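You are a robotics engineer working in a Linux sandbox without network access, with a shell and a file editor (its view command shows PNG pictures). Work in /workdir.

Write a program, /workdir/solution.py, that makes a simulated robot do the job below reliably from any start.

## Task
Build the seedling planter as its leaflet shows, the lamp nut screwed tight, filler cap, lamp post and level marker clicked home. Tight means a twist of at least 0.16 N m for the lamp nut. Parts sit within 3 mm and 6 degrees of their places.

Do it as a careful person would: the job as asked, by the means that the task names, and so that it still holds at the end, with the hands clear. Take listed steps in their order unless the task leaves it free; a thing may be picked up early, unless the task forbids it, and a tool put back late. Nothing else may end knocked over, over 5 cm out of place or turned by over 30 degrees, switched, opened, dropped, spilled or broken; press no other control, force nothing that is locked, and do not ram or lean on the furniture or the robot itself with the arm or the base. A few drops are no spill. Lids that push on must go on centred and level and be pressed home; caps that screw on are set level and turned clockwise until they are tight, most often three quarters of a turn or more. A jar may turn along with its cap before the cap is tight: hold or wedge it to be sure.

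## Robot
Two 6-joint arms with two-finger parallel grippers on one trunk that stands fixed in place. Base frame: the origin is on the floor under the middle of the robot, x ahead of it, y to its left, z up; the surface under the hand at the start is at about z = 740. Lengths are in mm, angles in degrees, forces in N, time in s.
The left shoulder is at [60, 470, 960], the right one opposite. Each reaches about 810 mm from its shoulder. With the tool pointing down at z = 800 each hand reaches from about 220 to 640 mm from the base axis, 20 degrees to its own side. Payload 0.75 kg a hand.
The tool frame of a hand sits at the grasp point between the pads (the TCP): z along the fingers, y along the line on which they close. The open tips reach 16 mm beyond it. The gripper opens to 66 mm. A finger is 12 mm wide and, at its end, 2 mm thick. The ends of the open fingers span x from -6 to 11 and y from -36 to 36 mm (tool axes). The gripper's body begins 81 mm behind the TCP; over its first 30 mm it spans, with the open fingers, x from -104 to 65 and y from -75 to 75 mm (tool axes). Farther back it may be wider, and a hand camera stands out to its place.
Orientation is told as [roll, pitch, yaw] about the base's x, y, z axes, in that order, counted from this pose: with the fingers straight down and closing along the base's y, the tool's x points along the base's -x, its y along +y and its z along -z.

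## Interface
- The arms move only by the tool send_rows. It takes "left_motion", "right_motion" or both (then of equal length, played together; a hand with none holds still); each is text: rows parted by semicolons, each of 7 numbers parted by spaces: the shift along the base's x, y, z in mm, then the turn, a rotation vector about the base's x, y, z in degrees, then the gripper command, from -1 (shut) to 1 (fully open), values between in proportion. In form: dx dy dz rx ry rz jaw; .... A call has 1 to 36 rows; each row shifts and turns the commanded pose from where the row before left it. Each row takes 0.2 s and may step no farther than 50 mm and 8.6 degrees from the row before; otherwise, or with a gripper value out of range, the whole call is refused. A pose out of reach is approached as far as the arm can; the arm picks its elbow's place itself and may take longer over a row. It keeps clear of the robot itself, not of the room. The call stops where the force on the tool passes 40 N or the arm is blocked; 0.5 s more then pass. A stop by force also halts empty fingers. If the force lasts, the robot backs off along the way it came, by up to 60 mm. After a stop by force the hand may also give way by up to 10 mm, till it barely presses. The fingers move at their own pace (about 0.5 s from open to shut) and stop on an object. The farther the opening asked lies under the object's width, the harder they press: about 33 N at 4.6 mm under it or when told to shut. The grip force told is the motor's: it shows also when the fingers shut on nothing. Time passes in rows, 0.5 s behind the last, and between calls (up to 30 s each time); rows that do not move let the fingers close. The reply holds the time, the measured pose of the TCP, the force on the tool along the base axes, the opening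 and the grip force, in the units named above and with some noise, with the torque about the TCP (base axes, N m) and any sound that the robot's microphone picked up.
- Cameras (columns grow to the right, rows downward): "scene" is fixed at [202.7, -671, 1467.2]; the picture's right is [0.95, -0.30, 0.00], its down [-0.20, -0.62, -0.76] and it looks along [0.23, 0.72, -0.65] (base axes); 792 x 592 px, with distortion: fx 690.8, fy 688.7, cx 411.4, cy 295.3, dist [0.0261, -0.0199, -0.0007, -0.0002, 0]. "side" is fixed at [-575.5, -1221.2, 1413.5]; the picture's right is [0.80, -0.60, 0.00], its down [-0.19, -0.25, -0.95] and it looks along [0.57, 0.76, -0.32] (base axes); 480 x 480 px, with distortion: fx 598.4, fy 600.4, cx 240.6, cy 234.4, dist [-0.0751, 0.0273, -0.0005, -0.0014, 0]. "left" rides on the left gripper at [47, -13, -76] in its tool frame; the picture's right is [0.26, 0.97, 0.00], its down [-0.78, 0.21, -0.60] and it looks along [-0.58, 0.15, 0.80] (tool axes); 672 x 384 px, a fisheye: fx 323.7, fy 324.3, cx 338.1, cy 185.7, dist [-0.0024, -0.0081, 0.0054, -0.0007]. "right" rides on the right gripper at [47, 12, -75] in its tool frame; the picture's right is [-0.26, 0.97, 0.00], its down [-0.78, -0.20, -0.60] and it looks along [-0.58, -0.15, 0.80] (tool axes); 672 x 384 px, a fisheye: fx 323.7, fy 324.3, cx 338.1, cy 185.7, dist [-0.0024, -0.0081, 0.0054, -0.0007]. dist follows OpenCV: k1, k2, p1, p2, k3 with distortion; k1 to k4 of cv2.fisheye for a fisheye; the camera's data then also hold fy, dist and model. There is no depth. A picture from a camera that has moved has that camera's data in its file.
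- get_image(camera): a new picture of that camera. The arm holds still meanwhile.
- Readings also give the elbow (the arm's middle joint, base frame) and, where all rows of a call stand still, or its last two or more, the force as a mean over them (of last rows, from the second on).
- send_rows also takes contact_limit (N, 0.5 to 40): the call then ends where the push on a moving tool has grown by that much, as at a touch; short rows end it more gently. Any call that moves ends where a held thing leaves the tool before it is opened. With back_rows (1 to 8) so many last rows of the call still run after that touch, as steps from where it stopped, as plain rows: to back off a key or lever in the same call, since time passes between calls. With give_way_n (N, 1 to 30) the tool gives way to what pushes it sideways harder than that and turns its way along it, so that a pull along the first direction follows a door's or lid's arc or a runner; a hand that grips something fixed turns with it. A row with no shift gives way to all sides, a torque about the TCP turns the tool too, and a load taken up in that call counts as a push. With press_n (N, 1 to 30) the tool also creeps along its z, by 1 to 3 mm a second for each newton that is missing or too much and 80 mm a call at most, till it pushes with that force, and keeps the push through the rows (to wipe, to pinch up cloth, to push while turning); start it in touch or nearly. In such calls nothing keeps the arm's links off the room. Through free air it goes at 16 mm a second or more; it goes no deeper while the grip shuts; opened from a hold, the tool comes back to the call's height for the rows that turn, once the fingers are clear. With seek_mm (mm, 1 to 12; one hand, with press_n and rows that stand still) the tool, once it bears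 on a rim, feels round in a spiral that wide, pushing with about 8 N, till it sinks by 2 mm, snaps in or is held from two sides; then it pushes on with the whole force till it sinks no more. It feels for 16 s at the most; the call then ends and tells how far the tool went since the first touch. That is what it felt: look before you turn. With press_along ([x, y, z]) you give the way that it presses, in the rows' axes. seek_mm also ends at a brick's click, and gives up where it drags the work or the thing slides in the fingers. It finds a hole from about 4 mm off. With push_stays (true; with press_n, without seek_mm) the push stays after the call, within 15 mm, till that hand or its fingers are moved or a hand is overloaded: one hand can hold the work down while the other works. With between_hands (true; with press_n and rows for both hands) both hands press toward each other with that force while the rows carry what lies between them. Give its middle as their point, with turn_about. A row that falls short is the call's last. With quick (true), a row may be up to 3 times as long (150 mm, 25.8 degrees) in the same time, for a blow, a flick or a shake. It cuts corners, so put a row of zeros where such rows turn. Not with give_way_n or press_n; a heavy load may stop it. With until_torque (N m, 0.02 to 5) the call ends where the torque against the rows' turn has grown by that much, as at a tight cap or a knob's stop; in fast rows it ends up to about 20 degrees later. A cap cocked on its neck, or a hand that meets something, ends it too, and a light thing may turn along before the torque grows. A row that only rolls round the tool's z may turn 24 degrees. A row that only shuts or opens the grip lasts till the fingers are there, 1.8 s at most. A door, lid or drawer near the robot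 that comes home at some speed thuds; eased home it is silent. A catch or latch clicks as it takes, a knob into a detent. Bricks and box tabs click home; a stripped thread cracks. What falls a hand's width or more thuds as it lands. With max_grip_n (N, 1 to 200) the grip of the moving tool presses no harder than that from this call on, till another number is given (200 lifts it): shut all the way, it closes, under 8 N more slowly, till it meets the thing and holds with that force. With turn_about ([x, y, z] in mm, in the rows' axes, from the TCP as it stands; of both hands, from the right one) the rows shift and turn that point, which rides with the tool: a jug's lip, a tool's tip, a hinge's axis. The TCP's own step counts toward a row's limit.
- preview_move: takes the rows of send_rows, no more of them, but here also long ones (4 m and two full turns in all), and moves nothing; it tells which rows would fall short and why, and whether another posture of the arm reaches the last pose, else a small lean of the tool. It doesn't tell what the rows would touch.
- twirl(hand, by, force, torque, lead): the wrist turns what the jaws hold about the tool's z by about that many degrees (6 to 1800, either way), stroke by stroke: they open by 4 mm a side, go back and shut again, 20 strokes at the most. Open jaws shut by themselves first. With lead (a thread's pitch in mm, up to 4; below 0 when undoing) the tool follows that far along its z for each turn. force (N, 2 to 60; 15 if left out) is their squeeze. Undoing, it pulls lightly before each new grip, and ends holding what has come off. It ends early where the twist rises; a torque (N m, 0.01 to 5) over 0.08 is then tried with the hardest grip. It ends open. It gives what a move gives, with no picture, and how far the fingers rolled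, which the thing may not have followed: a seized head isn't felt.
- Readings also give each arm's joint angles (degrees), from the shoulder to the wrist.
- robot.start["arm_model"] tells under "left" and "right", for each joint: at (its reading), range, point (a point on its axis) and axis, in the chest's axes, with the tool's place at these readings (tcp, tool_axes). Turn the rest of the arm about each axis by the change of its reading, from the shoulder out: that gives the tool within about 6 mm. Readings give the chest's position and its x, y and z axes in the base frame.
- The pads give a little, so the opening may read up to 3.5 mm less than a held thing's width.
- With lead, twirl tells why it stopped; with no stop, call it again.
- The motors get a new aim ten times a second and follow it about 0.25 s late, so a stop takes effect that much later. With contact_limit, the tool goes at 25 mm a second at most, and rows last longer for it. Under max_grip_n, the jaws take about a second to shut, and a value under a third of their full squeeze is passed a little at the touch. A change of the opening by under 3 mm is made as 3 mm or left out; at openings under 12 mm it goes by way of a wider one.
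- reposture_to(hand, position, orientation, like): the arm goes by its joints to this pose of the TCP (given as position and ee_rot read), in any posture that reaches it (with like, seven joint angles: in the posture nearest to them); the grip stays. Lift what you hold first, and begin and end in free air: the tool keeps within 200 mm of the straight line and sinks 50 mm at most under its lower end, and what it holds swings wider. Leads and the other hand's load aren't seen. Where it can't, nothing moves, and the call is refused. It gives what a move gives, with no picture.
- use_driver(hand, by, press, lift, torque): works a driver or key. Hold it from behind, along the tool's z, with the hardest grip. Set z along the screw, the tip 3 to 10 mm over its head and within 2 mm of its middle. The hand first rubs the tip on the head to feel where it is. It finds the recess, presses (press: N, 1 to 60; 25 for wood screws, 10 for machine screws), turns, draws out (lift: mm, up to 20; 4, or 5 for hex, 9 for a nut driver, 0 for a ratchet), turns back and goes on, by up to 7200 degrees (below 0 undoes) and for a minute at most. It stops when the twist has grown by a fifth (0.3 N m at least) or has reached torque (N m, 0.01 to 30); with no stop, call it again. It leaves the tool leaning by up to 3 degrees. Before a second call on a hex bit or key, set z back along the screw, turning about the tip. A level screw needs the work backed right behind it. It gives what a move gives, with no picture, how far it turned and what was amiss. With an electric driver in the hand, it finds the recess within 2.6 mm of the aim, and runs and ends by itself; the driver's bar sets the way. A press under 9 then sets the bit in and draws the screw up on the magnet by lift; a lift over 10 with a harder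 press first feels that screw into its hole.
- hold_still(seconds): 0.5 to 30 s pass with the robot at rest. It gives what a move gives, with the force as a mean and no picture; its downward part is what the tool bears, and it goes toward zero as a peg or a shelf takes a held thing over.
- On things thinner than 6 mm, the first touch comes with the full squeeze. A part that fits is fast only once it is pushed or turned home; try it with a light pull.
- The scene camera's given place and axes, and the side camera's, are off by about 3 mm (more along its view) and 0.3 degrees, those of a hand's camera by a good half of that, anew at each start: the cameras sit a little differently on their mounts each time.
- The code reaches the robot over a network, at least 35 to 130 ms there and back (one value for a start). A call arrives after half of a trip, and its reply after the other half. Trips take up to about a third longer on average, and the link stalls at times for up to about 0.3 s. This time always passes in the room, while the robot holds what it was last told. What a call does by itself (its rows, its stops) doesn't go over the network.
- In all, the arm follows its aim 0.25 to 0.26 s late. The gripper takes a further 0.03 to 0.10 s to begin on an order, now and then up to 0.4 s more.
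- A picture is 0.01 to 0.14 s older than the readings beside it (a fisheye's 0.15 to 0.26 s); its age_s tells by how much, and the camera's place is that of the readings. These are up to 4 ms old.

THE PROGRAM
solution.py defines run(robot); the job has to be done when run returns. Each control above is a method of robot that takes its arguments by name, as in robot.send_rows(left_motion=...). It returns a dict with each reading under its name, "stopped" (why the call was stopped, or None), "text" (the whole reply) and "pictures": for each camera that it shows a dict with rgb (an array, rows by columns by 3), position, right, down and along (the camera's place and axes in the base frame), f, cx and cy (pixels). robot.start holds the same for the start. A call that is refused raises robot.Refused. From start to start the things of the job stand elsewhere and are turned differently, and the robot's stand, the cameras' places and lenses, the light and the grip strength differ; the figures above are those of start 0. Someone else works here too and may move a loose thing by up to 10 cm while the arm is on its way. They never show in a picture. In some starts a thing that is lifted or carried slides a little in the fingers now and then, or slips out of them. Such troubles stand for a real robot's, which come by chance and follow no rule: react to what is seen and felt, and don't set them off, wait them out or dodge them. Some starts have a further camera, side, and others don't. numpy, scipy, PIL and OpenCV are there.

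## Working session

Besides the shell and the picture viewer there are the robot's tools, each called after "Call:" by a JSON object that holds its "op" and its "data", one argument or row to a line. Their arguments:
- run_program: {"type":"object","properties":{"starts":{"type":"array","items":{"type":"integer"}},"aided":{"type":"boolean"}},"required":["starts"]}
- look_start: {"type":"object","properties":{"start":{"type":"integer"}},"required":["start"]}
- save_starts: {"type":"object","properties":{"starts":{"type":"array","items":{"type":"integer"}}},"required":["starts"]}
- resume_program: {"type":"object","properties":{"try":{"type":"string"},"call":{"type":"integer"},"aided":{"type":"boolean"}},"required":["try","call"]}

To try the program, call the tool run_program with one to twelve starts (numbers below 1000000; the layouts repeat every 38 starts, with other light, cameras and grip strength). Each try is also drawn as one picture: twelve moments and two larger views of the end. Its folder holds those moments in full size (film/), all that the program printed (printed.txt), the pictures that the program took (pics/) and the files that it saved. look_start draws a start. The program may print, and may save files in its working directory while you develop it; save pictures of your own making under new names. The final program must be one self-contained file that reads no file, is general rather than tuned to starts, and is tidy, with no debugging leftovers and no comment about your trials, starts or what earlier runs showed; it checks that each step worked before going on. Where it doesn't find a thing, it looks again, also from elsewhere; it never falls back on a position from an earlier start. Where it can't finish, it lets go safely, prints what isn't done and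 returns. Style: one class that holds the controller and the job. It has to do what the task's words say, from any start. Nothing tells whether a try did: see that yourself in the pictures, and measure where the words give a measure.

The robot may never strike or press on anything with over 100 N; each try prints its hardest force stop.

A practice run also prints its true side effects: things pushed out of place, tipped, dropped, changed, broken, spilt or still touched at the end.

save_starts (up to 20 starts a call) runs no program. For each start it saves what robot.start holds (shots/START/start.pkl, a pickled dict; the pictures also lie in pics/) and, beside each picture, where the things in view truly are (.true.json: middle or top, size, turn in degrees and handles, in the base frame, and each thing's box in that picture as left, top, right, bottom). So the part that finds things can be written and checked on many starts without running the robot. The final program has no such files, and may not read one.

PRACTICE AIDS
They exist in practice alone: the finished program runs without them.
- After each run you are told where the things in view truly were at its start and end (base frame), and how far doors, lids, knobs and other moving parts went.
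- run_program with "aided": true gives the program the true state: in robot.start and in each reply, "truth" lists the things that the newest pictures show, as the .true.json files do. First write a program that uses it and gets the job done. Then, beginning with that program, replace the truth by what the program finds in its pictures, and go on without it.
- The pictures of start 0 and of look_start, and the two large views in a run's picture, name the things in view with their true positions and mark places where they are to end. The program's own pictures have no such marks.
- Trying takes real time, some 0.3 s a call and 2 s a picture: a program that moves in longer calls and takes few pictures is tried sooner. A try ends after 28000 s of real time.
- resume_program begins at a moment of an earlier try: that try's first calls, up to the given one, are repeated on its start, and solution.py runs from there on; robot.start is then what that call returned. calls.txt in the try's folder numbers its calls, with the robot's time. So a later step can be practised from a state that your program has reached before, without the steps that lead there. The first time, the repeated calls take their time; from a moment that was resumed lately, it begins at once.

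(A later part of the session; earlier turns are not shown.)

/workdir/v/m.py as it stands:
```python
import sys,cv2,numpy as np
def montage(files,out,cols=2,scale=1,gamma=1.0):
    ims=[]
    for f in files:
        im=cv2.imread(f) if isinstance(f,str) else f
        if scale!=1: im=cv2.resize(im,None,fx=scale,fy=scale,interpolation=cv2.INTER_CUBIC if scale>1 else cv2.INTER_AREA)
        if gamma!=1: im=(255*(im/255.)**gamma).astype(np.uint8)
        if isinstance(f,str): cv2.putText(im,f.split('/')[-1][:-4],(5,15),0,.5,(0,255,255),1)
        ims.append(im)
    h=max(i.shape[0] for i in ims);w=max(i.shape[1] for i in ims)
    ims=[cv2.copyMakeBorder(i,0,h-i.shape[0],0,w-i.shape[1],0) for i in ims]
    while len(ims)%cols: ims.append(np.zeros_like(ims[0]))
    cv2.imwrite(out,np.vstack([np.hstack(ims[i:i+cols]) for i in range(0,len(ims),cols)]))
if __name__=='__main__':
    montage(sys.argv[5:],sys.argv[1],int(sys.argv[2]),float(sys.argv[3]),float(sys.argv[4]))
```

View /workdir/v/a.png

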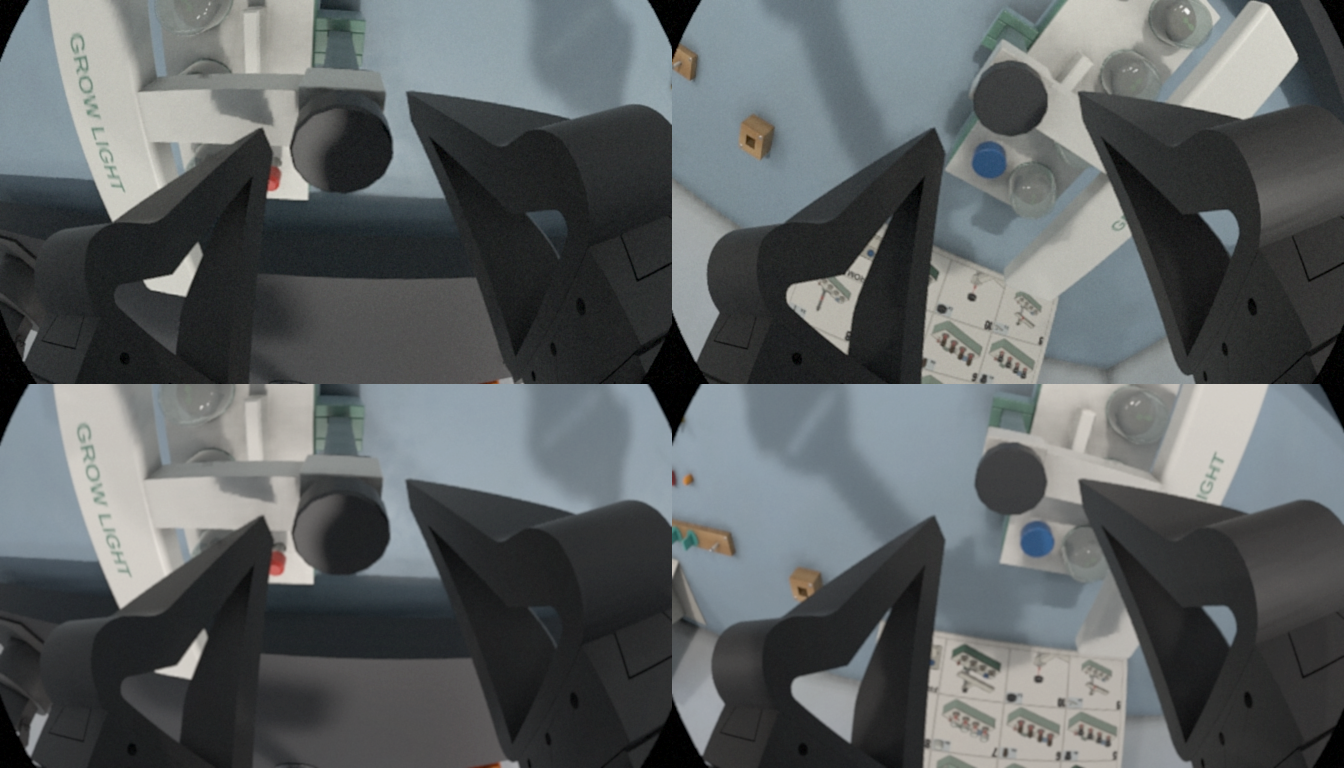

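Call:
{"op": "run_program", "data": {
  "starts": [91,92,93,94,95,96,97,98,99,100,101,102],
  "aided": true
}}

```text
start 91: the program ran to its end; ended at 1070 s after 606 calls; force stops 0; side effects: none; picture: runs/040_start91/film.png
truly, at the start (base frame, mm): planter trough middle [594.0, 30.0, 771.0], turned -87.0 degrees; water pump middle [349.0, 102.0, 765.0], turned -63.0 degrees; level float middle [414.0, 68.0, 782.0], turned -115.0 degrees; planter deck middle [476.0, 294.0, 757.0], turned -4.0 degrees; net pot middle [373.0, 410.0, 760.0], turned -82.0 degrees; seedling plug middle [390.0, 489.0, 770.0], turned -67.0 degrees; grow dome middle [424.0, -368.0, 760.0], turned -94.0 degrees; net pot middle [501.0, 404.0, 760.0], turned -85.0 degrees; seedling plug middle [507.0, 465.0, 770.0], turned -40.0 degrees; grow dome middle [521.0, -398.0, 760.0], turned -119.0 degrees; net pot middle [678.0, 290.0, 760.0], turned -87.0 degrees; seedling plug middle [584.0, 510.0, 770.0], turned -18.0 degrees; grow dome middle [610.0, -362.0, 760.0], turned -88.0 degrees; net pot middle [670.0, 407.0, 760.0], turned -85.0 degrees; seedling plug middle [773.0, 405.0, 770.0], turned 32.0 degrees; grow dome middle [777.0, -300.0, 760.0], turned -66.0 degrees
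truly, at the end (base frame, mm): planter trough middle [391.0, -7.0, 771.0], turned -179.0 degrees; water pump middle [436.0, -16.0, 771.0], turned 0.0 degrees; level float middle [287.0, -20.0, 788.0], turned -114.0 degrees; planter deck middle [390.0, 11.0, 813.0], turned -179.0 degrees; net pot middle [285.0, 32.0, 794.0], turned -74.0 degrees; seedling plug middle [285.0, 33.0, 806.0], turned -47.0 degrees; grow dome middle [285.0, 32.0, 826.0], turned -93.0 degrees; net pot middle [354.0, 33.0, 794.0], turned -82.0 degrees; seedling plug middle [354.0, 33.0, 806.0], turned -37.0 degrees; grow dome middle [355.0, 33.0, 826.0], turned -117.0 degrees; net pot middle [495.0, 35.0, 794.0], turned -105.0 degrees; seedling plug middle [424.0, 34.0, 806.0], turned -21.0 degrees; grow dome middle [423.0, 34.0, 826.0], turned -92.0 degrees; net pot middle [424.0, 34.0, 794.0], turned -70.0 degrees; seedling plug middle [494.0, 35.0, 806.0], turned 37.0 degrees; grow dome middle [494.0, 35.0, 826.0], turned 27.0 degrees
The planter is built.

start 92: the program ran to its end; ended at 533 s after 273 calls; force stops 0; side effects: none; picture: runs/040_start92/film.png
truly, at the start (base frame, mm): planter trough middle [578.0, 41.0, 771.0], turned -79.0 degrees; water pump middle [425.0, 188.0, 765.0], turned -73.0 degrees; level float middle [404.0, 109.0, 782.0], turned -63.0 degrees; planter deck middle [555.0, 285.0, 757.0], turned 0.0 degrees; net pot middle [396.0, 399.0, 760.0], turned -55.0 degrees; seedling plug middle [300.0, 466.0, 770.0], turned -118.0 degrees; grow dome middle [347.0, -379.0, 760.0], turned -76.0 degrees; net pot middle [507.0, 416.0, 760.0], turned -83.0 degrees; seedling plug middle [437.0, 502.0, 770.0], turned -60.0 degrees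; grow dome middle [471.0, -391.0, 760.0], turned -72.0 degrees; net pot middle [584.0, 411.0, 760.0], turned -95.0 degrees; seedling plug middle [552.0, 523.0, 770.0], turned 36.0 degrees; grow dome middle [588.0, -380.0, 760.0], turned -97.0 degrees; net pot middle [744.0, 356.0, 760.0], turned -93.0 degrees; seedling plug middle [711.0, 470.0, 770.0], turned 28.0 degrees; grow dome middle [693.0, -380.0, 760.0], turned -106.0 degrees
truly, at the end (base frame, mm): planter trough middle [399.0, 13.0, 771.0], turned -178.0 degrees; water pump middle [444.0, 4.0, 771.0], turned 1.0 degrees; level float middle [294.0, -1.0, 788.0], turned -58.0 degrees; planter deck middle [398.0, 31.0, 813.0], turned -178.0 degrees; net pot middle [396.0, 399.0, 760.0], turned -55.0 degrees; seedling plug middle [300.0, 466.0, 770.0], turned -118.0 degrees; grow dome middle [347.0, -379.0, 760.0], turned -76.0 degrees; net pot middle [507.0, 416.0, 760.0], turned -83.0 degrees; seedling plug middle [437.0, 502.0, 770.0], turned -60.0 degrees; grow dome middle [471.0, -391.0, 760.0], turned -72.0 degrees; net pot middle [584.0, 411.0, 760.0], turned -95.0 degrees; seedling plug middle [552.0, 523.0, 770.0], turned 36.0 degrees; grow dome middle [588.0, -380.0, 760.0], turned -97.0 degrees; net pot middle [744.0, 356.0, 760.0], turned -93.0 degrees; seedling plug middle [711.0, 470.0, 770.0], turned 28.0 degrees; grow dome middle [693.0, -380.0, 760.0], turned -106.0 degrees
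Trouble: the marker is not where it was.
Traceback (most recent call last):
Traceback (most recent call last):

start 93: the program ran to its end; ended at 1099 s after 624 calls; force stops 0; side effects: none; picture: runs/040_start93/film.png
truly, at the start (base frame, mm): planter trough middle [545.0, 48.0, 771.0], turned -90.0 degrees; water pump middle [371.0, 60.0, 765.0], turned -76.0 degrees; level float middle [421.0, 125.0, 782.0], turned -57.0 degrees; planter deck middle [508.0, 275.0, 757.0], turned -1.0 degrees; net pot middle [391.0, 431.0, 760.0], turned -104.0 degrees; seedling plug middle [316.0, 359.0, 770.0], turned -124.0 degrees; grow dome middle [353.0, -300.0, 760.0], turned -122.0 degrees; net pot middle [501.0, 391.0, 760.0], turned -90.0 degrees; seedling plug middle [523.0, 503.0, 770.0], turned -9.0 degrees; grow dome middle [478.0, -407.0, 760.0], turned -69.0 degrees; net pot middle [562.0, 395.0, 760.0], turned -110.0 degrees; seedling plug middle [455.0, 498.0, 770.0], turned -13.0 degrees; grow dome middle [581.0, -399.0, 760.0], turned -96.0 degrees; net pot middle [694.0, 398.0, 760.0], turned -96.0 degrees; seedling plug middle [783.0, 349.0, 770.0], turned 82.0 degrees; grow dome middle [760.0, -247.0, 760.0], turned -54.0 degrees
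truly, at the end (base frame, mm): planter trough middle [389.0, 6.0, 771.0], turned -177.0 degrees; water pump middle [435.0, -2.0, 771.0], turned -178.0 degrees; level float middle [285.0, -11.0, 788.0], turned -52.0 degrees; planter deck middle [388.0, 24.0, 813.0], turned -178.0 degrees; net pot middle [283.0, 42.0, 794.0], turned -103.0 degrees; seedling plug middle [282.0, 42.0, 806.0], turned -121.0 degrees; grow dome middle [282.0, 42.0, 826.0], turned -120.0 degrees; net pot middle [352.0, 46.0, 794.0], turned -90.0 degrees; seedling plug middle [423.0, 49.0, 806.0], turned -7.0 degrees; grow dome middle [352.0, 45.0, 826.0], turned -68.0 degrees; net pot middle [423.0, 49.0, 794.0], turned -108.0 degrees; seedling plug middle [351.0, 46.0, 806.0], turned -11.0 degrees; grow dome middle [423.0, 49.0, 826.0], turned -93.0 degrees; net pot middle [492.0, 50.0, 794.0], turned -133.0 degrees; seedling plug middle [493.0, 50.0, 806.0], turned -16.0 degrees; grow dome middle [492.0, 51.0, 826.0], turned 9.0 degrees
The planter is built.

start 94: the program ran to its end; ended at 1119 s after 641 calls; force stops 0; side effects: none; picture: runs/040_start94/film.png
truly, at the start (base frame, mm): planter trough middle [577.0, 53.0, 771.0], turned -90.0 degrees; water pump middle [357.0, 106.0, 765.0], turned -59.0 degrees; level float middle [441.0, 138.0, 782.0], turned -82.0 degrees; planter deck middle [534.0, 298.0, 757.0], turned 3.0 degrees; net pot middle [408.0, 435.0, 760.0], turned -91.0 degrees; seedling plug middle [329.0, 433.0, 770.0], turned -94.0 degrees; grow dome middle [436.0, -373.0, 760.0], turned -69.0 degrees; net pot middle [491.0, 418.0, 760.0], turned -109.0 degrees; seedling plug middle [509.0, 488.0, 770.0], turned -49.0 degrees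; grow dome middle [521.0, -382.0, 760.0], turned -79.0 degrees; net pot middle [585.0, 433.0, 760.0], turned -116.0 degrees; seedling plug middle [589.0, 505.0, 770.0], turned 11.0 degrees; grow dome middle [610.0, -373.0, 760.0], turned -85.0 degrees; net pot middle [682.0, 406.0, 760.0], turned -76.0 degrees; seedling plug middle [738.0, 396.0, 770.0], turned 93.0 degrees; grow dome middle [726.0, -236.0, 760.0], turned -77.0 degrees
truly, at the end (base frame, mm): planter trough middle [392.0, 2.0, 771.0], turned -180.0 degrees; water pump middle [438.0, -8.0, 771.0], turned 0.0 degrees; level float middle [288.0, -10.0, 788.0], turned -78.0 degrees; planter deck middle [392.0, 20.0, 813.0], turned -180.0 degrees; net pot middle [287.0, 42.0, 794.0], turned -93.0 degrees; seedling plug middle [288.0, 41.0, 806.0], turned -96.0 degrees; grow dome middle [288.0, 42.0, 826.0], turned -70.0 degrees; net pot middle [356.0, 42.0, 794.0], turned -104.0 degrees; seedling plug middle [357.0, 42.0, 806.0], turned -46.0 degrees; grow dome middle [357.0, 42.0, 826.0], turned -79.0 degrees; net pot middle [426.0, 41.0, 794.0], turned -112.0 degrees; seedling plug middle [425.0, 41.0, 806.0], turned 11.0 degrees; grow dome middle [425.0, 41.0, 826.0], turned -85.0 degrees; net pot middle [497.0, 42.0, 794.0], turned -76.0 degrees; seedling plug middle [497.0, 42.0, 806.0], turned 47.0 degrees; grow dome middle [498.0, 42.0, 826.0], turned -17.0 degrees
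The planter is built.

start 95: the program ran to its end; ended at 1330 s after 737 calls; force stops 0; side effects: none; picture: runs/040_start95/film.png
truly, at the start (base frame, mm): planter trough middle [578.0, 39.0, 771.0], turned -92.0 degrees; water pump middle [398.0, 142.0, 765.0], turned -86.0 degrees; level float middle [419.0, 59.0, 782.0], turned -76.0 degrees; planter deck middle [533.0, 267.0, 757.0], turned 2.0 degrees; net pot middle [327.0, 390.0, 760.0], turned -125.0 degrees; seedling plug middle [448.0, 513.0, 770.0], turned -71.0 degrees; grow dome middle [321.0, -284.0, 760.0], turned -117.0 degrees; net pot middle [516.0, 387.0, 760.0], turned -110.0 degrees; seedling plug middle [520.0, 503.0, 770.0], turned -61.0 degrees; grow dome middle [414.0, -363.0, 760.0], turned -102.0 degrees; net pot middle [588.0, 408.0, 760.0], turned -95.0 degrees; seedling plug middle [596.0, 510.0, 770.0], turned 6.0 degrees; grow dome middle [570.0, -410.0, 760.0], turned -89.0 degrees; net pot middle [693.0, 436.0, 760.0], turned -91.0 degrees; seedling plug middle [755.0, 361.0, 770.0], turned 26.0 degrees; grow dome middle [741.0, -374.0, 760.0], turned -84.0 degrees
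truly, at the end (base frame, mm): planter trough middle [399.0, 0.0, 771.0], turned -180.0 degrees; water pump middle [444.0, -10.0, 771.0], turned 2.0 degrees; level float middle [294.0, -13.0, 788.0], turned -78.0 degrees; planter deck middle [399.0, 18.0, 813.0], turned -180.0 degrees; net pot middle [295.0, 40.0, 794.0], turned -122.0 degrees; seedling plug middle [295.0, 41.0, 806.0], turned -72.0 degrees; grow dome middle [295.0, 40.0, 826.0], turned -116.0 degrees; net pot middle [364.0, 39.0, 794.0], turned -110.0 degrees; seedling plug middle [364.0, 39.0, 806.0], turned -61.0 degrees; grow dome middle [365.0, 40.0, 826.0], turned -117.0 degrees; net pot middle [433.0, 39.0, 794.0], turned -103.0 degrees; seedling plug middle [434.0, 39.0, 806.0], turned 3.0 degrees; grow dome middle [434.0, 39.0, 826.0], turned -89.0 degrees; net pot middle [504.0, 41.0, 794.0], turned -87.0 degrees; seedling plug middle [504.0, 41.0, 806.0], turned 25.0 degrees; grow dome middle [504.0, 41.0, 826.0], turned -29.0 degrees
Trouble: the pump does not sit in its place.
Trouble: the left hand was held up.
Trouble: the deck does not sit in its place.
The planter is built.

start 96: the program ran to its end; ended at 996 s after 561 calls; force stops 0; side effects: none; picture: runs/040_start96/film.png
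truly, at the start (base frame, mm): planter trough middle [580.0, 27.0, 771.0], turned -91.0 degrees; water pump middle [436.0, 138.0, 765.0], turned -87.0 degrees; level float middle [374.0, 39.0, 782.0], turned -93.0 degrees; planter deck middle [503.0, 284.0, 757.0], turned 6.0 degrees; net pot middle [422.0, 419.0, 760.0], turned -127.0 degrees; seedling plug middle [313.0, 348.0, 770.0], turned -107.0 degrees; grow dome middle [452.0, -419.0, 760.0], turned -92.0 degrees; net pot middle [507.0, 449.0, 760.0], turned -90.0 degrees; seedling plug middle [530.0, 513.0, 770.0], turned -17.0 degrees; grow dome middle [481.0, -355.0, 760.0], turned -89.0 degrees; net pot middle [600.0, 422.0, 760.0], turned -75.0 degrees; seedling plug middle [594.0, 486.0, 770.0], turned -21.0 degrees; grow dome middle [605.0, -396.0, 760.0], turned -77.0 degrees; net pot middle [687.0, 420.0, 760.0], turned -81.0 degrees; seedling plug middle [709.0, 501.0, 770.0], turned 74.0 degrees; grow dome middle [751.0, -340.0, 760.0], turned -52.0 degrees
truly, at the end (base frame, mm): planter trough middle [394.0, -2.0, 771.0], turned 180.0 degrees; water pump middle [439.0, -13.0, 771.0], turned 0.0 degrees; level float middle [289.0, -15.0, 788.0], turned -96.0 degrees; planter deck middle [394.0, 16.0, 813.0], turned 180.0 degrees; net pot middle [288.0, 37.0, 794.0], turned -134.0 degrees; seedling plug middle [288.0, 36.0, 806.0], turned -105.0 degrees; grow dome middle [288.0, 36.0, 826.0], turned -89.0 degrees; net pot middle [358.0, 37.0, 794.0], turned -90.0 degrees; seedling plug middle [358.0, 37.0, 806.0], turned -18.0 degrees; grow dome middle [358.0, 36.0, 826.0], turned -89.0 degrees; net pot middle [428.0, 36.0, 794.0], turned -76.0 degrees; seedling plug middle [428.0, 36.0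, 806.0], turned -19.0 degrees; grow dome middle [427.0, 36.0, 826.0], turned -76.0 degrees; net pot middle [498.0, 37.0, 794.0], turned -97.0 degrees; seedling plug middle [498.0, 36.0, 806.0], turned 43.0 degrees; grow dome middle [498.0, 37.0, 826.0], turned -8.0 degrees
Trouble: the pump slipped out.
The planter is built.

start 97: the program ran to its end; ended at 1025 s after 602 calls; force stops 0; side effects: none; picture: runs/040_start97/film.png
truly, at the start (base frame, mm): planter trough middle [558.0, 64.0, 771.0], turned -88.0 degrees; water pump middle [440.0, 158.0, 765.0], turned -70.0 degrees; level float middle [397.0, 83.0, 782.0], turned -100.0 degrees; planter deck middle [542.0, 297.0, 757.0], turned -2.0 degrees; net pot middle [328.0, 371.0, 760.0], turned -94.0 degrees; seedling plug middle [353.0, 483.0, 770.0], turned -108.0 degrees; grow dome middle [382.0, -352.0, 760.0], turned -106.0 degrees; net pot middle [481.0, 399.0, 760.0], turned -92.0 degrees; seedling plug middle [513.0, 478.0, 770.0], turned -10.0 degrees; grow dome middle [491.0, -366.0, 760.0], turned -81.0 degrees; net pot middle [576.0, 418.0, 760.0], turned -71.0 degrees; seedling plug middle [598.0, 478.0, 770.0], turned 16.0 degrees; grow dome middle [581.0, -379.0, 760.0], turned -102.0 degrees; net pot middle [736.0, 382.0, 760.0], turned -73.0 degrees; seedling plug middle [678.0, 478.0, 770.0], turned 49.0 degrees; grow dome middle [667.0, -391.0, 760.0], turned -126.0 degrees
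truly, at the end (base frame, mm): planter trough middle [390.0, -8.0, 771.0], turned 179.0 degrees; water pump middle [434.0, -18.0, 771.0], turned -1.0 degrees; level float middle [285.0, -18.0, 788.0], turned -100.0 degrees; planter deck middle [389.0, 11.0, 813.0], turned 179.0 degrees; net pot middle [284.0, 33.0, 794.0], turned -83.0 degrees; seedling plug middle [284.0, 33.0, 806.0], turned -109.0 degrees; grow dome middle [284.0, 33.0, 826.0], turned -105.0 degrees; net pot middle [354.0, 32.0, 794.0], turned -93.0 degrees; seedling plug middle [354.0, 32.0, 806.0], turned -9.0 degrees; grow dome middle [354.0, 32.0, 826.0], turned -86.0 degrees; net pot middle [423.0, 33.0, 794.0], turned -76.0 degrees; seedling plug middle [423.0, 32.0, 806.0], turned 14.0 degrees; grow dome middle [423.0, 33.0, 826.0], turned -101.0 degrees; net pot middle [494.0, 31.0, 794.0], turned -118.0 degrees; seedling plug middle [493.0, 32.0, 806.0], turned 1.0 degrees; grow dome middle [493.0, 32.0, 826.0], turned -140.0 degrees
The planter is built.

start 98: the program ran to its end; ended at 1141 s after 620 calls; force stops 0; side effects: none; picture: runs/040_start98/film.png
truly, at the start (base frame, mm): planter trough middle [593.0, 48.0, 771.0], turned -93.0 degrees; water pump middle [468.0, 133.0, 765.0], turned -84.0 degrees; level float middle [428.0, 79.0, 782.0], turned -80.0 degrees; planter deck middle [550.0, 292.0, 757.0], turned 2.0 degrees; net pot middle [339.0, 273.0, 760.0], turned -128.0 degrees; seedling plug middle [471.0, 526.0, 770.0], turned -75.0 degrees; grow dome middle [352.0, -371.0, 760.0], turned -89.0 degrees; net pot middle [442.0, 404.0, 760.0], turned -81.0 degrees; seedling plug middle [515.0, 467.0, 770.0], turned -76.0 degrees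; grow dome middle [448.0, -374.0, 760.0], turned -112.0 degrees; net pot middle [549.0, 411.0, 760.0], turned -89.0 degrees; seedling plug middle [603.0, 496.0, 770.0], turned 35.0 degrees; grow dome middle [572.0, -348.0, 760.0], turned -107.0 degrees; net pot middle [764.0, 334.0, 760.0], turned -114.0 degrees; seedling plug middle [703.0, 455.0, 770.0], turned 79.0 degrees; grow dome middle [762.0, -386.0, 760.0], turned -109.0 degrees
truly, at the end (base frame, mm): planter trough middle [387.0, 11.0, 771.0], turned -177.0 degrees; water pump middle [432.0, 3.0, 771.0], turned 3.0 degrees; level float middle [283.0, -7.0, 788.0], turned -77.0 degrees; planter deck middle [386.0, 28.0, 813.0], turned -177.0 degrees; net pot middle [281.0, 43.0, 794.0], turned -132.0 degrees; seedling plug middle [280.0, 44.0, 806.0], turned -79.0 degrees; grow dome middle [281.0, 43.0, 826.0], turned -89.0 degrees; net pot middle [351.0, 47.0, 794.0], turned -79.0 degrees; seedling plug middle [351.0, 48.0, 806.0], turned -72.0 degrees; grow dome middle [350.0, 47.0, 826.0], turned -124.0 degrees; net pot middle [419.0, 52.0, 794.0], turned -87.0 degrees; seedling plug middle [420.0, 51.0, 806.0], turned 37.0 degrees; grow dome middle [419.0, 52.0, 826.0], turned -76.0 degrees; net pot middle [491.0, 55.0, 794.0], turned 132.0 degrees; seedling plug middle [490.0, 55.0, 806.0], turned 78.0 degrees; grow dome middle [491.0, 56.0, 826.0], turned -32.0 degrees
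Trouble: the trough is not where it was.
The planter is built.

start 99: the program ran to its end; ended at 1054 s after 594 calls; force stops 0; side effects: none; picture: runs/040_start99/film.png
truly, at the start (base frame, mm): planter trough middle [608.0, 51.0, 771.0], turned -97.0 degrees; water pump middle [469.0, 199.0, 765.0], turned -89.0 degrees; level float middle [404.0, 109.0, 782.0], turned -102.0 degrees; planter deck middle [632.0, 301.0, 757.0], turned 0.0 degrees; net pot middle [391.0, 340.0, 760.0], turned -59.0 degrees; seedling plug middle [314.0, 392.0, 770.0], turned -99.0 degrees; grow dome middle [425.0, -419.0, 760.0], turned -115.0 degrees; net pot middle [498.0, 401.0, 760.0], turned -105.0 degrees; seedling plug middle [411.0, 459.0, 770.0], turned -30.0 degrees; grow dome middle [526.0, -398.0, 760.0], turned -100.0 degrees; net pot middle [598.0, 432.0, 760.0], turned -96.0 degrees; seedling plug middle [553.0, 520.0, 770.0], turned -9.0 degrees; grow dome middle [603.0, -356.0, 760.0], turned -92.0 degrees; net pot middle [696.0, 405.0, 760.0], turned -109.0 degrees; seedling plug middle [795.0, 470.0, 770.0], turned 61.0 degrees; grow dome middle [741.0, -300.0, 760.0], turned -103.0 degrees
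truly, at the end (base frame, mm): planter trough middle [383.0, -1.0, 771.0], turned 180.0 degrees; water pump middle [429.0, -12.0, 771.0], turned -1.0 degrees; level float middle [279.0, -12.0, 788.0], turned -94.0 degrees; planter deck middle [384.0, 17.0, 813.0], turned 180.0 degrees; net pot middle [279.0, 39.0, 794.0], turned -68.0 degrees; seedling plug middle [279.0, 39.0, 806.0], turned -107.0 degrees; grow dome middle [279.0, 39.0, 826.0], turned -115.0 degrees; net pot middle [348.0, 38.0, 794.0], turned -105.0 degrees; seedling plug middle [348.0, 38.0, 806.0], turned -28.0 degrees; grow dome middle [348.0, 38.0, 826.0], turned -100.0 degrees; net pot middle [418.0, 37.0, 794.0], turned -100.0 degrees; seedling plug middle [418.0, 38.0, 806.0], turned -12.0 degrees; grow dome middle [418.0, 38.0, 826.0], turned -92.0 degrees; net pot middle [489.0, 38.0, 794.0], turned -124.0 degrees; seedling plug middle [490.0, 37.0, 806.0], turned -35.0 degrees; grow dome middle [489.0, 39.0, 826.0], turned -12.0 degrees
The planter is built.

start 100: the program ran to its end; ended at 1084 s after 635 calls; force stops 0; side effects: none; picture: runs/040_start100/film.png
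truly, at the start (base frame, mm): planter trough middle [600.0, 52.0, 771.0], turned -87.0 degrees; water pump middle [429.0, 131.0, 765.0], turned -103.0 degrees; level float middle [411.0, 79.0, 782.0], turned -91.0 degrees; planter deck middle [613.0, 291.0, 757.0], turned 0.0 degrees; net pot middle [424.0, 340.0, 760.0], turned -117.0 degrees; seedling plug middle [319.0, 363.0, 770.0], turned -76.0 degrees; grow dome middle [405.0, -396.0, 760.0], turned -99.0 degrees; net pot middle [489.0, 421.0, 760.0], turned -85.0 degrees; seedling plug middle [425.0, 499.0, 770.0], turned -57.0 degrees; grow dome middle [514.0, -397.0, 760.0], turned -63.0 degrees; net pot middle [573.0, 445.0, 760.0], turned -67.0 degrees; seedling plug middle [489.0, 482.0, 770.0], turned 41.0 degrees; grow dome middle [610.0, -355.0, 760.0], turned -87.0 degrees; net pot middle [675.0, 408.0, 760.0], turned -114.0 degrees; seedling plug middle [791.0, 386.0, 770.0], turned 45.0 degrees; grow dome middle [774.0, -298.0, 760.0], turned -89.0 degrees
truly, at the end (base frame, mm): planter trough middle [390.0, 0.0, 771.0], turned 179.0 degrees; water pump middle [435.0, -11.0, 771.0], turned -1.0 degrees; level float middle [285.0, -11.0, 788.0], turned -92.0 degrees; planter deck middle [390.0, 17.0, 813.0], turned 179.0 degrees; net pot middle [285.0, 41.0, 794.0], turned -121.0 degrees; seedling plug middle [285.0, 41.0, 806.0], turned -81.0 degrees; grow dome middle [285.0, 40.0, 826.0], turned -99.0 degrees; net pot middle [355.0, 41.0, 794.0], turned -86.0 degrees; seedling plug middle [355.0, 40.0, 806.0], turned -58.0 degrees; grow dome middle [355.0, 41.0, 826.0], turned -64.0 degrees; net pot middle [426.0, 40.0, 794.0], turned -73.0 degrees; seedling plug middle [425.0, 39.0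, 806.0], turned 39.0 degrees; grow dome middle [426.0, 39.0, 826.0], turned -91.0 degrees; net pot middle [496.0, 37.0, 794.0], turned -159.0 degrees; seedling plug middle [495.0, 37.0, 806.0], turned -46.0 degrees; grow dome middle [496.0, 36.0, 826.0], turned -1.0 degrees
Trouble: the deck does not sit in its place.
The planter is built.

start 101: the program ran to its end; ended at 499 s after 251 calls; force stops 0; side effects: none; picture: runs/040_start101/film.png
truly, at the start (base frame, mm): planter trough middle [583.0, 47.0, 771.0], turned -98.0 degrees; water pump middle [366.0, 60.0, 765.0], turned -109.0 degrees; level float middle [436.0, 63.0, 782.0], turned -100.0 degrees; planter deck middle [557.0, 292.0, 757.0], turned 1.0 degrees; net pot middle [343.0, 330.0, 760.0], turned -106.0 degrees; seedling plug middle [327.0, 470.0, 770.0], turned -102.0 degrees; grow dome middle [304.0, -288.0, 760.0], turned -80.0 degrees; net pot middle [455.0, 408.0, 760.0], turned -82.0 degrees; seedling plug middle [465.0, 467.0, 770.0], turned -62.0 degrees; grow dome middle [448.0, -375.0, 760.0], turned -100.0 degrees; net pot middle [567.0, 395.0, 760.0], turned -85.0 degrees; seedling plug middle [534.0, 481.0, 770.0], turned 17.0 degrees; grow dome middle [595.0, -382.0, 760.0], turned -63.0 degrees; net pot middle [656.0, 405.0, 760.0], turned -91.0 degrees; seedling plug middle [620.0, 474.0, 770.0], turned 87.0 degrees; grow dome middle [673.0, -396.0, 760.0], turned -114.0 degrees
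truly, at the end (base frame, mm): planter trough middle [397.0, -7.0, 771.0], turned -180.0 degrees; water pump middle [442.0, -17.0, 771.0], turned 0.0 degrees; level float middle [292.0, -18.0, 788.0], turned -99.0 degrees; planter deck middle [397.0, 11.0, 813.0], turned 180.0 degrees; net pot middle [343.0, 330.0, 760.0], turned -106.0 degrees; seedling plug middle [327.0, 470.0, 770.0], turned -102.0 degrees; grow dome middle [304.0, -288.0, 760.0], turned -80.0 degrees; net pot middle [455.0, 408.0, 760.0], turned -82.0 degrees; seedling plug middle [465.0, 467.0, 770.0], turned -62.0 degrees; grow dome middle [448.0, -375.0, 760.0], turned -100.0 degrees; net pot middle [567.0, 395.0, 760.0], turned -85.0 degrees; seedling plug middle [534.0, 481.0, 770.0], turned 17.0 degrees; grow dome middle [595.0, -382.0, 760.0], turned -63.0 degrees; net pot middle [656.0, 405.0, 760.0], turned -91.0 degrees; seedling plug middle [620.0, 474.0, 770.0], turned 87.0 degrees; grow dome middle [673.0, -396.0, 760.0], turned -114.0 degrees
Trouble: the cap was missed.
Traceback (most recent call last):
Traceback (most recent call last):

start 102: the program ran to its end; ended at 1142 s after 662 calls; force stops 0; side effects: none; picture: runs/040_start102/film.png
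truly, at the start (base frame, mm): planter trough middle [571.0, 50.0, 771.0], turned -88.0 degrees; water pump middle [437.0, 171.0, 765.0], turned -64.0 degrees; level float middle [434.0, 82.0, 782.0], turned -113.0 degrees; planter deck middle [540.0, 279.0, 757.0], turned -1.0 degrees; net pot middle [428.0, 428.0, 760.0], turned -54.0 degrees; seedling plug middle [339.0, 387.0, 770.0], turned -108.0 degrees; grow dome middle [306.0, -230.0, 760.0], turned -128.0 degrees; net pot middle [509.0, 434.0, 760.0], turned -115.0 degrees; seedling plug middle [499.0, 506.0, 770.0], turned -65.0 degrees; grow dome middle [523.0, -387.0, 760.0], turned -116.0 degrees; net pot middle [587.0, 382.0, 760.0], turned -74.0 degrees; seedling plug middle [596.0, 457.0, 770.0], turned 1.0 degrees; grow dome middle [604.0, -388.0, 760.0], turned -77.0 degrees; net pot middle [732.0, 351.0, 760.0], turned -94.0 degrees; seedling plug middle [676.0, 512.0, 770.0], turned 51.0 degrees; grow dome middle [778.0, -310.0, 760.0], turned -115.0 degrees
truly, at the end (base frame, mm): planter trough middle [401.0, 3.0, 771.0], turned -180.0 degrees; water pump middle [446.0, -6.0, 771.0], turned 0.0 degrees; level float middle [295.0, -8.0, 788.0], turned -112.0 degrees; planter deck middle [401.0, 21.0, 813.0], turned 180.0 degrees; net pot middle [295.0, 44.0, 794.0], turned -58.0 degrees; seedling plug middle [295.0, 45.0, 806.0], turned -112.0 degrees; grow dome middle [295.0, 45.0, 826.0], turned -128.0 degrees; net pot middle [365.0, 44.0, 794.0], turned -114.0 degrees; seedling plug middle [365.0, 44.0, 806.0], turned -67.0 degrees; grow dome middle [365.0, 44.0, 826.0], turned -116.0 degrees; net pot middle [434.0, 43.0, 794.0], turned -75.0 degrees; seedling plug middle [434.0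, 43.0, 806.0], turned 0.0 degrees; grow dome middle [435.0, 44.0, 826.0], turned -76.0 degrees; net pot middle [504.0, 44.0, 794.0], turned -104.0 degrees; seedling plug middle [504.0, 44.0, 806.0], turned 11.0 degrees; grow dome middle [504.0, 44.0, 826.0], turned -40.0 degrees
The planter is built.
```

```bash
cd /workdir; cat v/s.sh v/p.sh; grep -v "   drive\|torque grew" runs/040_start92/dev.txt | cut -c1-220 | grep -n -i "marker\|Trouble\|Traceback\|CHECK" | cut -c1-230 | head -70
```

```text
#!/bin/sh
for d in /workdir/runs/$1*; do echo "== $d"; f=$d/dev.txt; [ -f $f ] || f=$d/printed.txt; grep -v "  drive\|  roll" $f | cut -c1-${2:-170} | grep "Trouble\|PICK\|SET\|LOST\|STOP\|thud\|crack\|!\|rror\|Not done\|built\|CHECKPOINT end\|reach"; done
#!/bin/sh
# p.sh run from to [nodrive]
awk -v a=$2 -v b=$3 '{ if (match($0,/^ *#[0-9]+/)) { s=substr($0,RSTART,RLENGTH); gsub(/[ #]/,"",s); n=s+0 } if (n>=a && n<=b) print }' /workdir/runs/$1/dev.txt | if [ -n "$4" ]; then grep -v "  drive"; else cat; fi | sed 's/  */ /g; s/\[ /[/g; s/ \]/]/g' | cut -c1-${W:-230}
1:#0 CHECKPOINT survey  t=0 real 0
2:#2  look l  +deck(564,252)[0.99/0.82/334] +pump(426,168)[1.00/0.92/96] +plug(328,460)[0.71/0.93/90] +float(398,91)[0.90/0.96/98] +marker(333,-16)[0.69/0.98/48]
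14:#26 CHECKPOINT find_all  t=48 real 94
29:#60 CHECKPOINT fetch_trough  t=122 real 223
51:#99 PICK marker (350.1,-12.5,740.2 y0.0 l0.0) right cost 0.0 tilt 0 [  58.   55.  -31.   -2.   68. -121.]
52:#102  look r marker[0.98/0.86/48] d=[-0.1  0.6  0.  -0.  -0.  -0. ]
54:#111  look r marker[0.91/0.78/22] d=[ 0.4 -0.4  0.1 -0.4 -0.2 -0. ]
55:#111 SET DOWN marker (262.0,-180.0,740.0 y0.0 l0.0)
56:#113  look r marker[] d=[-0.5 -0.4 -0.2 -0.1 -0.  -0. ]
80:#172 CHECKPOINT fit_in pump t=326 real 532
92:#190 CHECKPOINT fit_in float t=360 real 594
104:#208 CHECKPOINT fit_in deck t=389 real 646
116:#227 CHECKPOINT fit_in marker t=422 real 718
117:#227 PICK marker (262.0,-178.0,740.4 y0.2 l0.0) right cost 0.0 tilt 0 [ 55.  27.  27.  -2.  38. 115.]
118:#230  look r !marker[0.00/0.00/48] d=[-0. -0.  0.  0. -0.  0.] LOST marker(262,-178)[0.00/0.00/48]
119:Trouble: the marker is not where it was.
120:#232  look r !marker[0.00/-0.00/48] d=[0. 0. 0. 0. 0. 0.]
121:#234  look r !marker[0.00/-0.00/47] d=[0. 0. 0. 0. 0. 0.]
122:#236  look r !marker[0.00/-0.00/48] d=[0. 0. 0. 0. 0. 0.]
123:#238  look r !marker[0.00/0.00/48] d=[0. 0. 0. 0. 0. 0.]
124:#240  look r !marker[0.00/-0.00/42] d=[0. 0. 0. 0. 0. 0.] LOST dome(344,-388)[0.14/0.16/65] LOST nut(535,-232)[0.31/0.38/55]
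125:#243  look l !marker[] d=[0. 0. 0. 0. 0. 0.]
126:#246  look r !marker[] d=[0. 0. 0. 0. 0. 0.] +nut(536,-233)[0.68/0.83/42]
127:#248  look r !marker[] d=[0. 0. 0. 0. 0. 0.] LOST nut(535,-233)[0.24/0.44/55]
128:#251  look l !marker[] d=[0. 0. 0. 0. 0. 0.]
129:#254  look r !marker[] d=[0. 0. 0. 0. 0. 0.]
130:#257  look l !marker[] d=[0. 0. 0. 0. 0. 0.]
131:#260  look r !marker[] d=[0. 0. 0. 0. 0. 0.]
132:#262  look r !marker[] d=[0. 0. 0. 0. 0. 0.]
133:#265  look l !marker[] d=[0. 0. 0. 0. 0. 0.]
134:#267  look l !marker[] d=[0. 0. 0. 0. 0. 0.]
135:#269  look l !marker[] d=[0. 0. 0. 0. 0. 0.]
136:#271  look l !marker[] d=[0. 0. 0. 0. 0. 0.]
137:#273  look l !marker[] d=[0. 0. 0. 0. 0. 0.]
138:Traceback (most recent call last):
143:    raise Trouble('the %s is not to be found' % thing.name)
144:planter.Trouble: the marker is not to be found
148:Traceback (most recent call last):
169:RuntimeError: the marker is not to be found
170:#273 CHECKPOINT end t=533 real 900
```

```bash
cd /workdir && grep -v "   drive\|torque grew" runs/040_start101/dev.txt | cut -c1-220 | grep -n -i "cap\|Trouble\|Traceback\|CHECK\|grip" | cut -c1-200 | tail -52
```

```text
37:#74  look r cap[1.00/0.84/58] d=[-0.  -0.4 -0.  -0.   0.   0. ]
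38:#78  grip 0 gap 31.7 F 33.4
39:#80  look r cap[0.95/0.80/37] d=[-0.3 -0.2  0.8 -0.3 -0.3  0. ]
40:#80 SET DOWN cap (262.0,-100.0,740.0 y0.0 l0.0)
41:#82  look r cap[] d=[-0.2  0.4 -0.7  0.1  0.1  0. ]
43:#84  grip 50 gap 49.8 F 0.2
46:#94  grip 0 gap 5.9 F 32.9
47:#97  grip 30 gap 30.4 F 2.4
51:#108  grip 0 gap 5.9 F 33.2
52:#111  grip 30 gap 30.4 F 1.9
54:#114 CHECKPOINT fit_in pump t=230 real 369
57:#123  grip 0 gap 33.0 F 32.9
63:#134  grip 43 gap 42.9 F 0.0
66:#136 CHECKPOINT fit_in float t=269 real 427
69:#145  grip 0 gap 6.6 F 33.1
75:#154  grip 17 gap 16.8 F 0.0
78:#156 CHECKPOINT fit_in deck t=300 real 480
81:#162  grip 0 gap 11.6 F 32.8
87:#171  grip 21 gap 21.4 F 0.1
90:#173 CHECKPOINT fit_in marker t=332 real 535
93:#183  grip 0 gap 14.9 F 32.8
99:#196  grip 25 gap 24.8 F 0.0
102:#198 CHECKPOINT fit_in cap t=375 real 613
103:#198 PICK cap (262.8,-100.2,739.7 y-0.2 l0.0) right cost 0.7 tilt 20 [53. 35. 15. 23. 45. 62.]
104:#200  look r cap[1.00/0.87/44] d=[-0.3  0.1  0.  -0.   0.  -0. ]
105:#204  grip 0 gap 0.0 F 25.7
106:#205  grip 51 gap 51.2 F 0.1
107:Trouble: the cap was missed.
108:#208  look r !cap[0.00/0.00/58] d=[0. 0. 0. 0. 0. 0.]
109:#210  look r !cap[0.00/0.00/58] d=[0. 0. 0. 0. 0. 0.]
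110:#212  look r !cap[0.00/0.00/58] d=[0. 0. 0. 0. 0. 0.]
111:#214  look r !cap[0.00/0.00/20] d=[0. 0. 0. 0. 0. 0.]
112:#217  look l !cap[] d=[0. 0. 0. 0. 0. 0.]
113:#220  look r !cap[0.00/-0.00/40] d=[0. 0. 0. 0. 0. 0.]
114:#222  look r !cap[] d=[0. 0. 0. 0. 0. 0.]
115:#225  look l !cap[0.00/-0.00/15] d=[0. 0. 0. 0. 0. 0.]
116:#228  look r !cap[] d=[0. 0. 0. 0. 0. 0.]
117:#231  look l !cap[] d=[0. 0. 0. 0. 0. 0.]
118:#234  look r !cap[] d=[0. 0. 0. 0. 0. 0.]
119:#237  look l !cap[] d=[0. 0. 0. 0. 0. 0.]
120:#239  look l !cap[] d=[0. 0. 0. 0. 0. 0.]
121:#242  look r !cap[] d=[0. 0. 0. 0. 0. 0.]
122:#245  look l !cap[] d=[0. 0. 0. 0. 0. 0.]
123:#247  look l !cap[] d=[0. 0. 0. 0. 0. 0.]
124:#249  look l !cap[] d=[0. 0. 0. 0. 0. 0.]
125:#251  look l !cap[] d=[0. 0. 0. 0. 0. 0.]
126:Traceback (most recent call last):
131:    raise Trouble('the %s is not to be found' % thing.name)
132:planter.Trouble: the cap is not to be found
136:Traceback (most recent call last):
157:RuntimeError: the cap is not to be found
158:#251 CHECKPOINT end t=499 real 807
```

```bash
cd /workdir && python v/m.py v/a.png 2 1.0 0.7 runs/040_start92/ov/230.jpg runs/040_start92/ov/234.jpg runs/040_start92/ov/238.jpg runs/040_start101/ov/200.jpg runs/040_start101/ov/208.jpg runs/040_start101/ov/212.jpg; python v/m.py v/b.png 2 1.0 0.7 $(ls runs/040_start92/film/*.png | tail -1) $(ls runs/040_start101/film/*.png | tail -1)
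```

```text
(no output)
```

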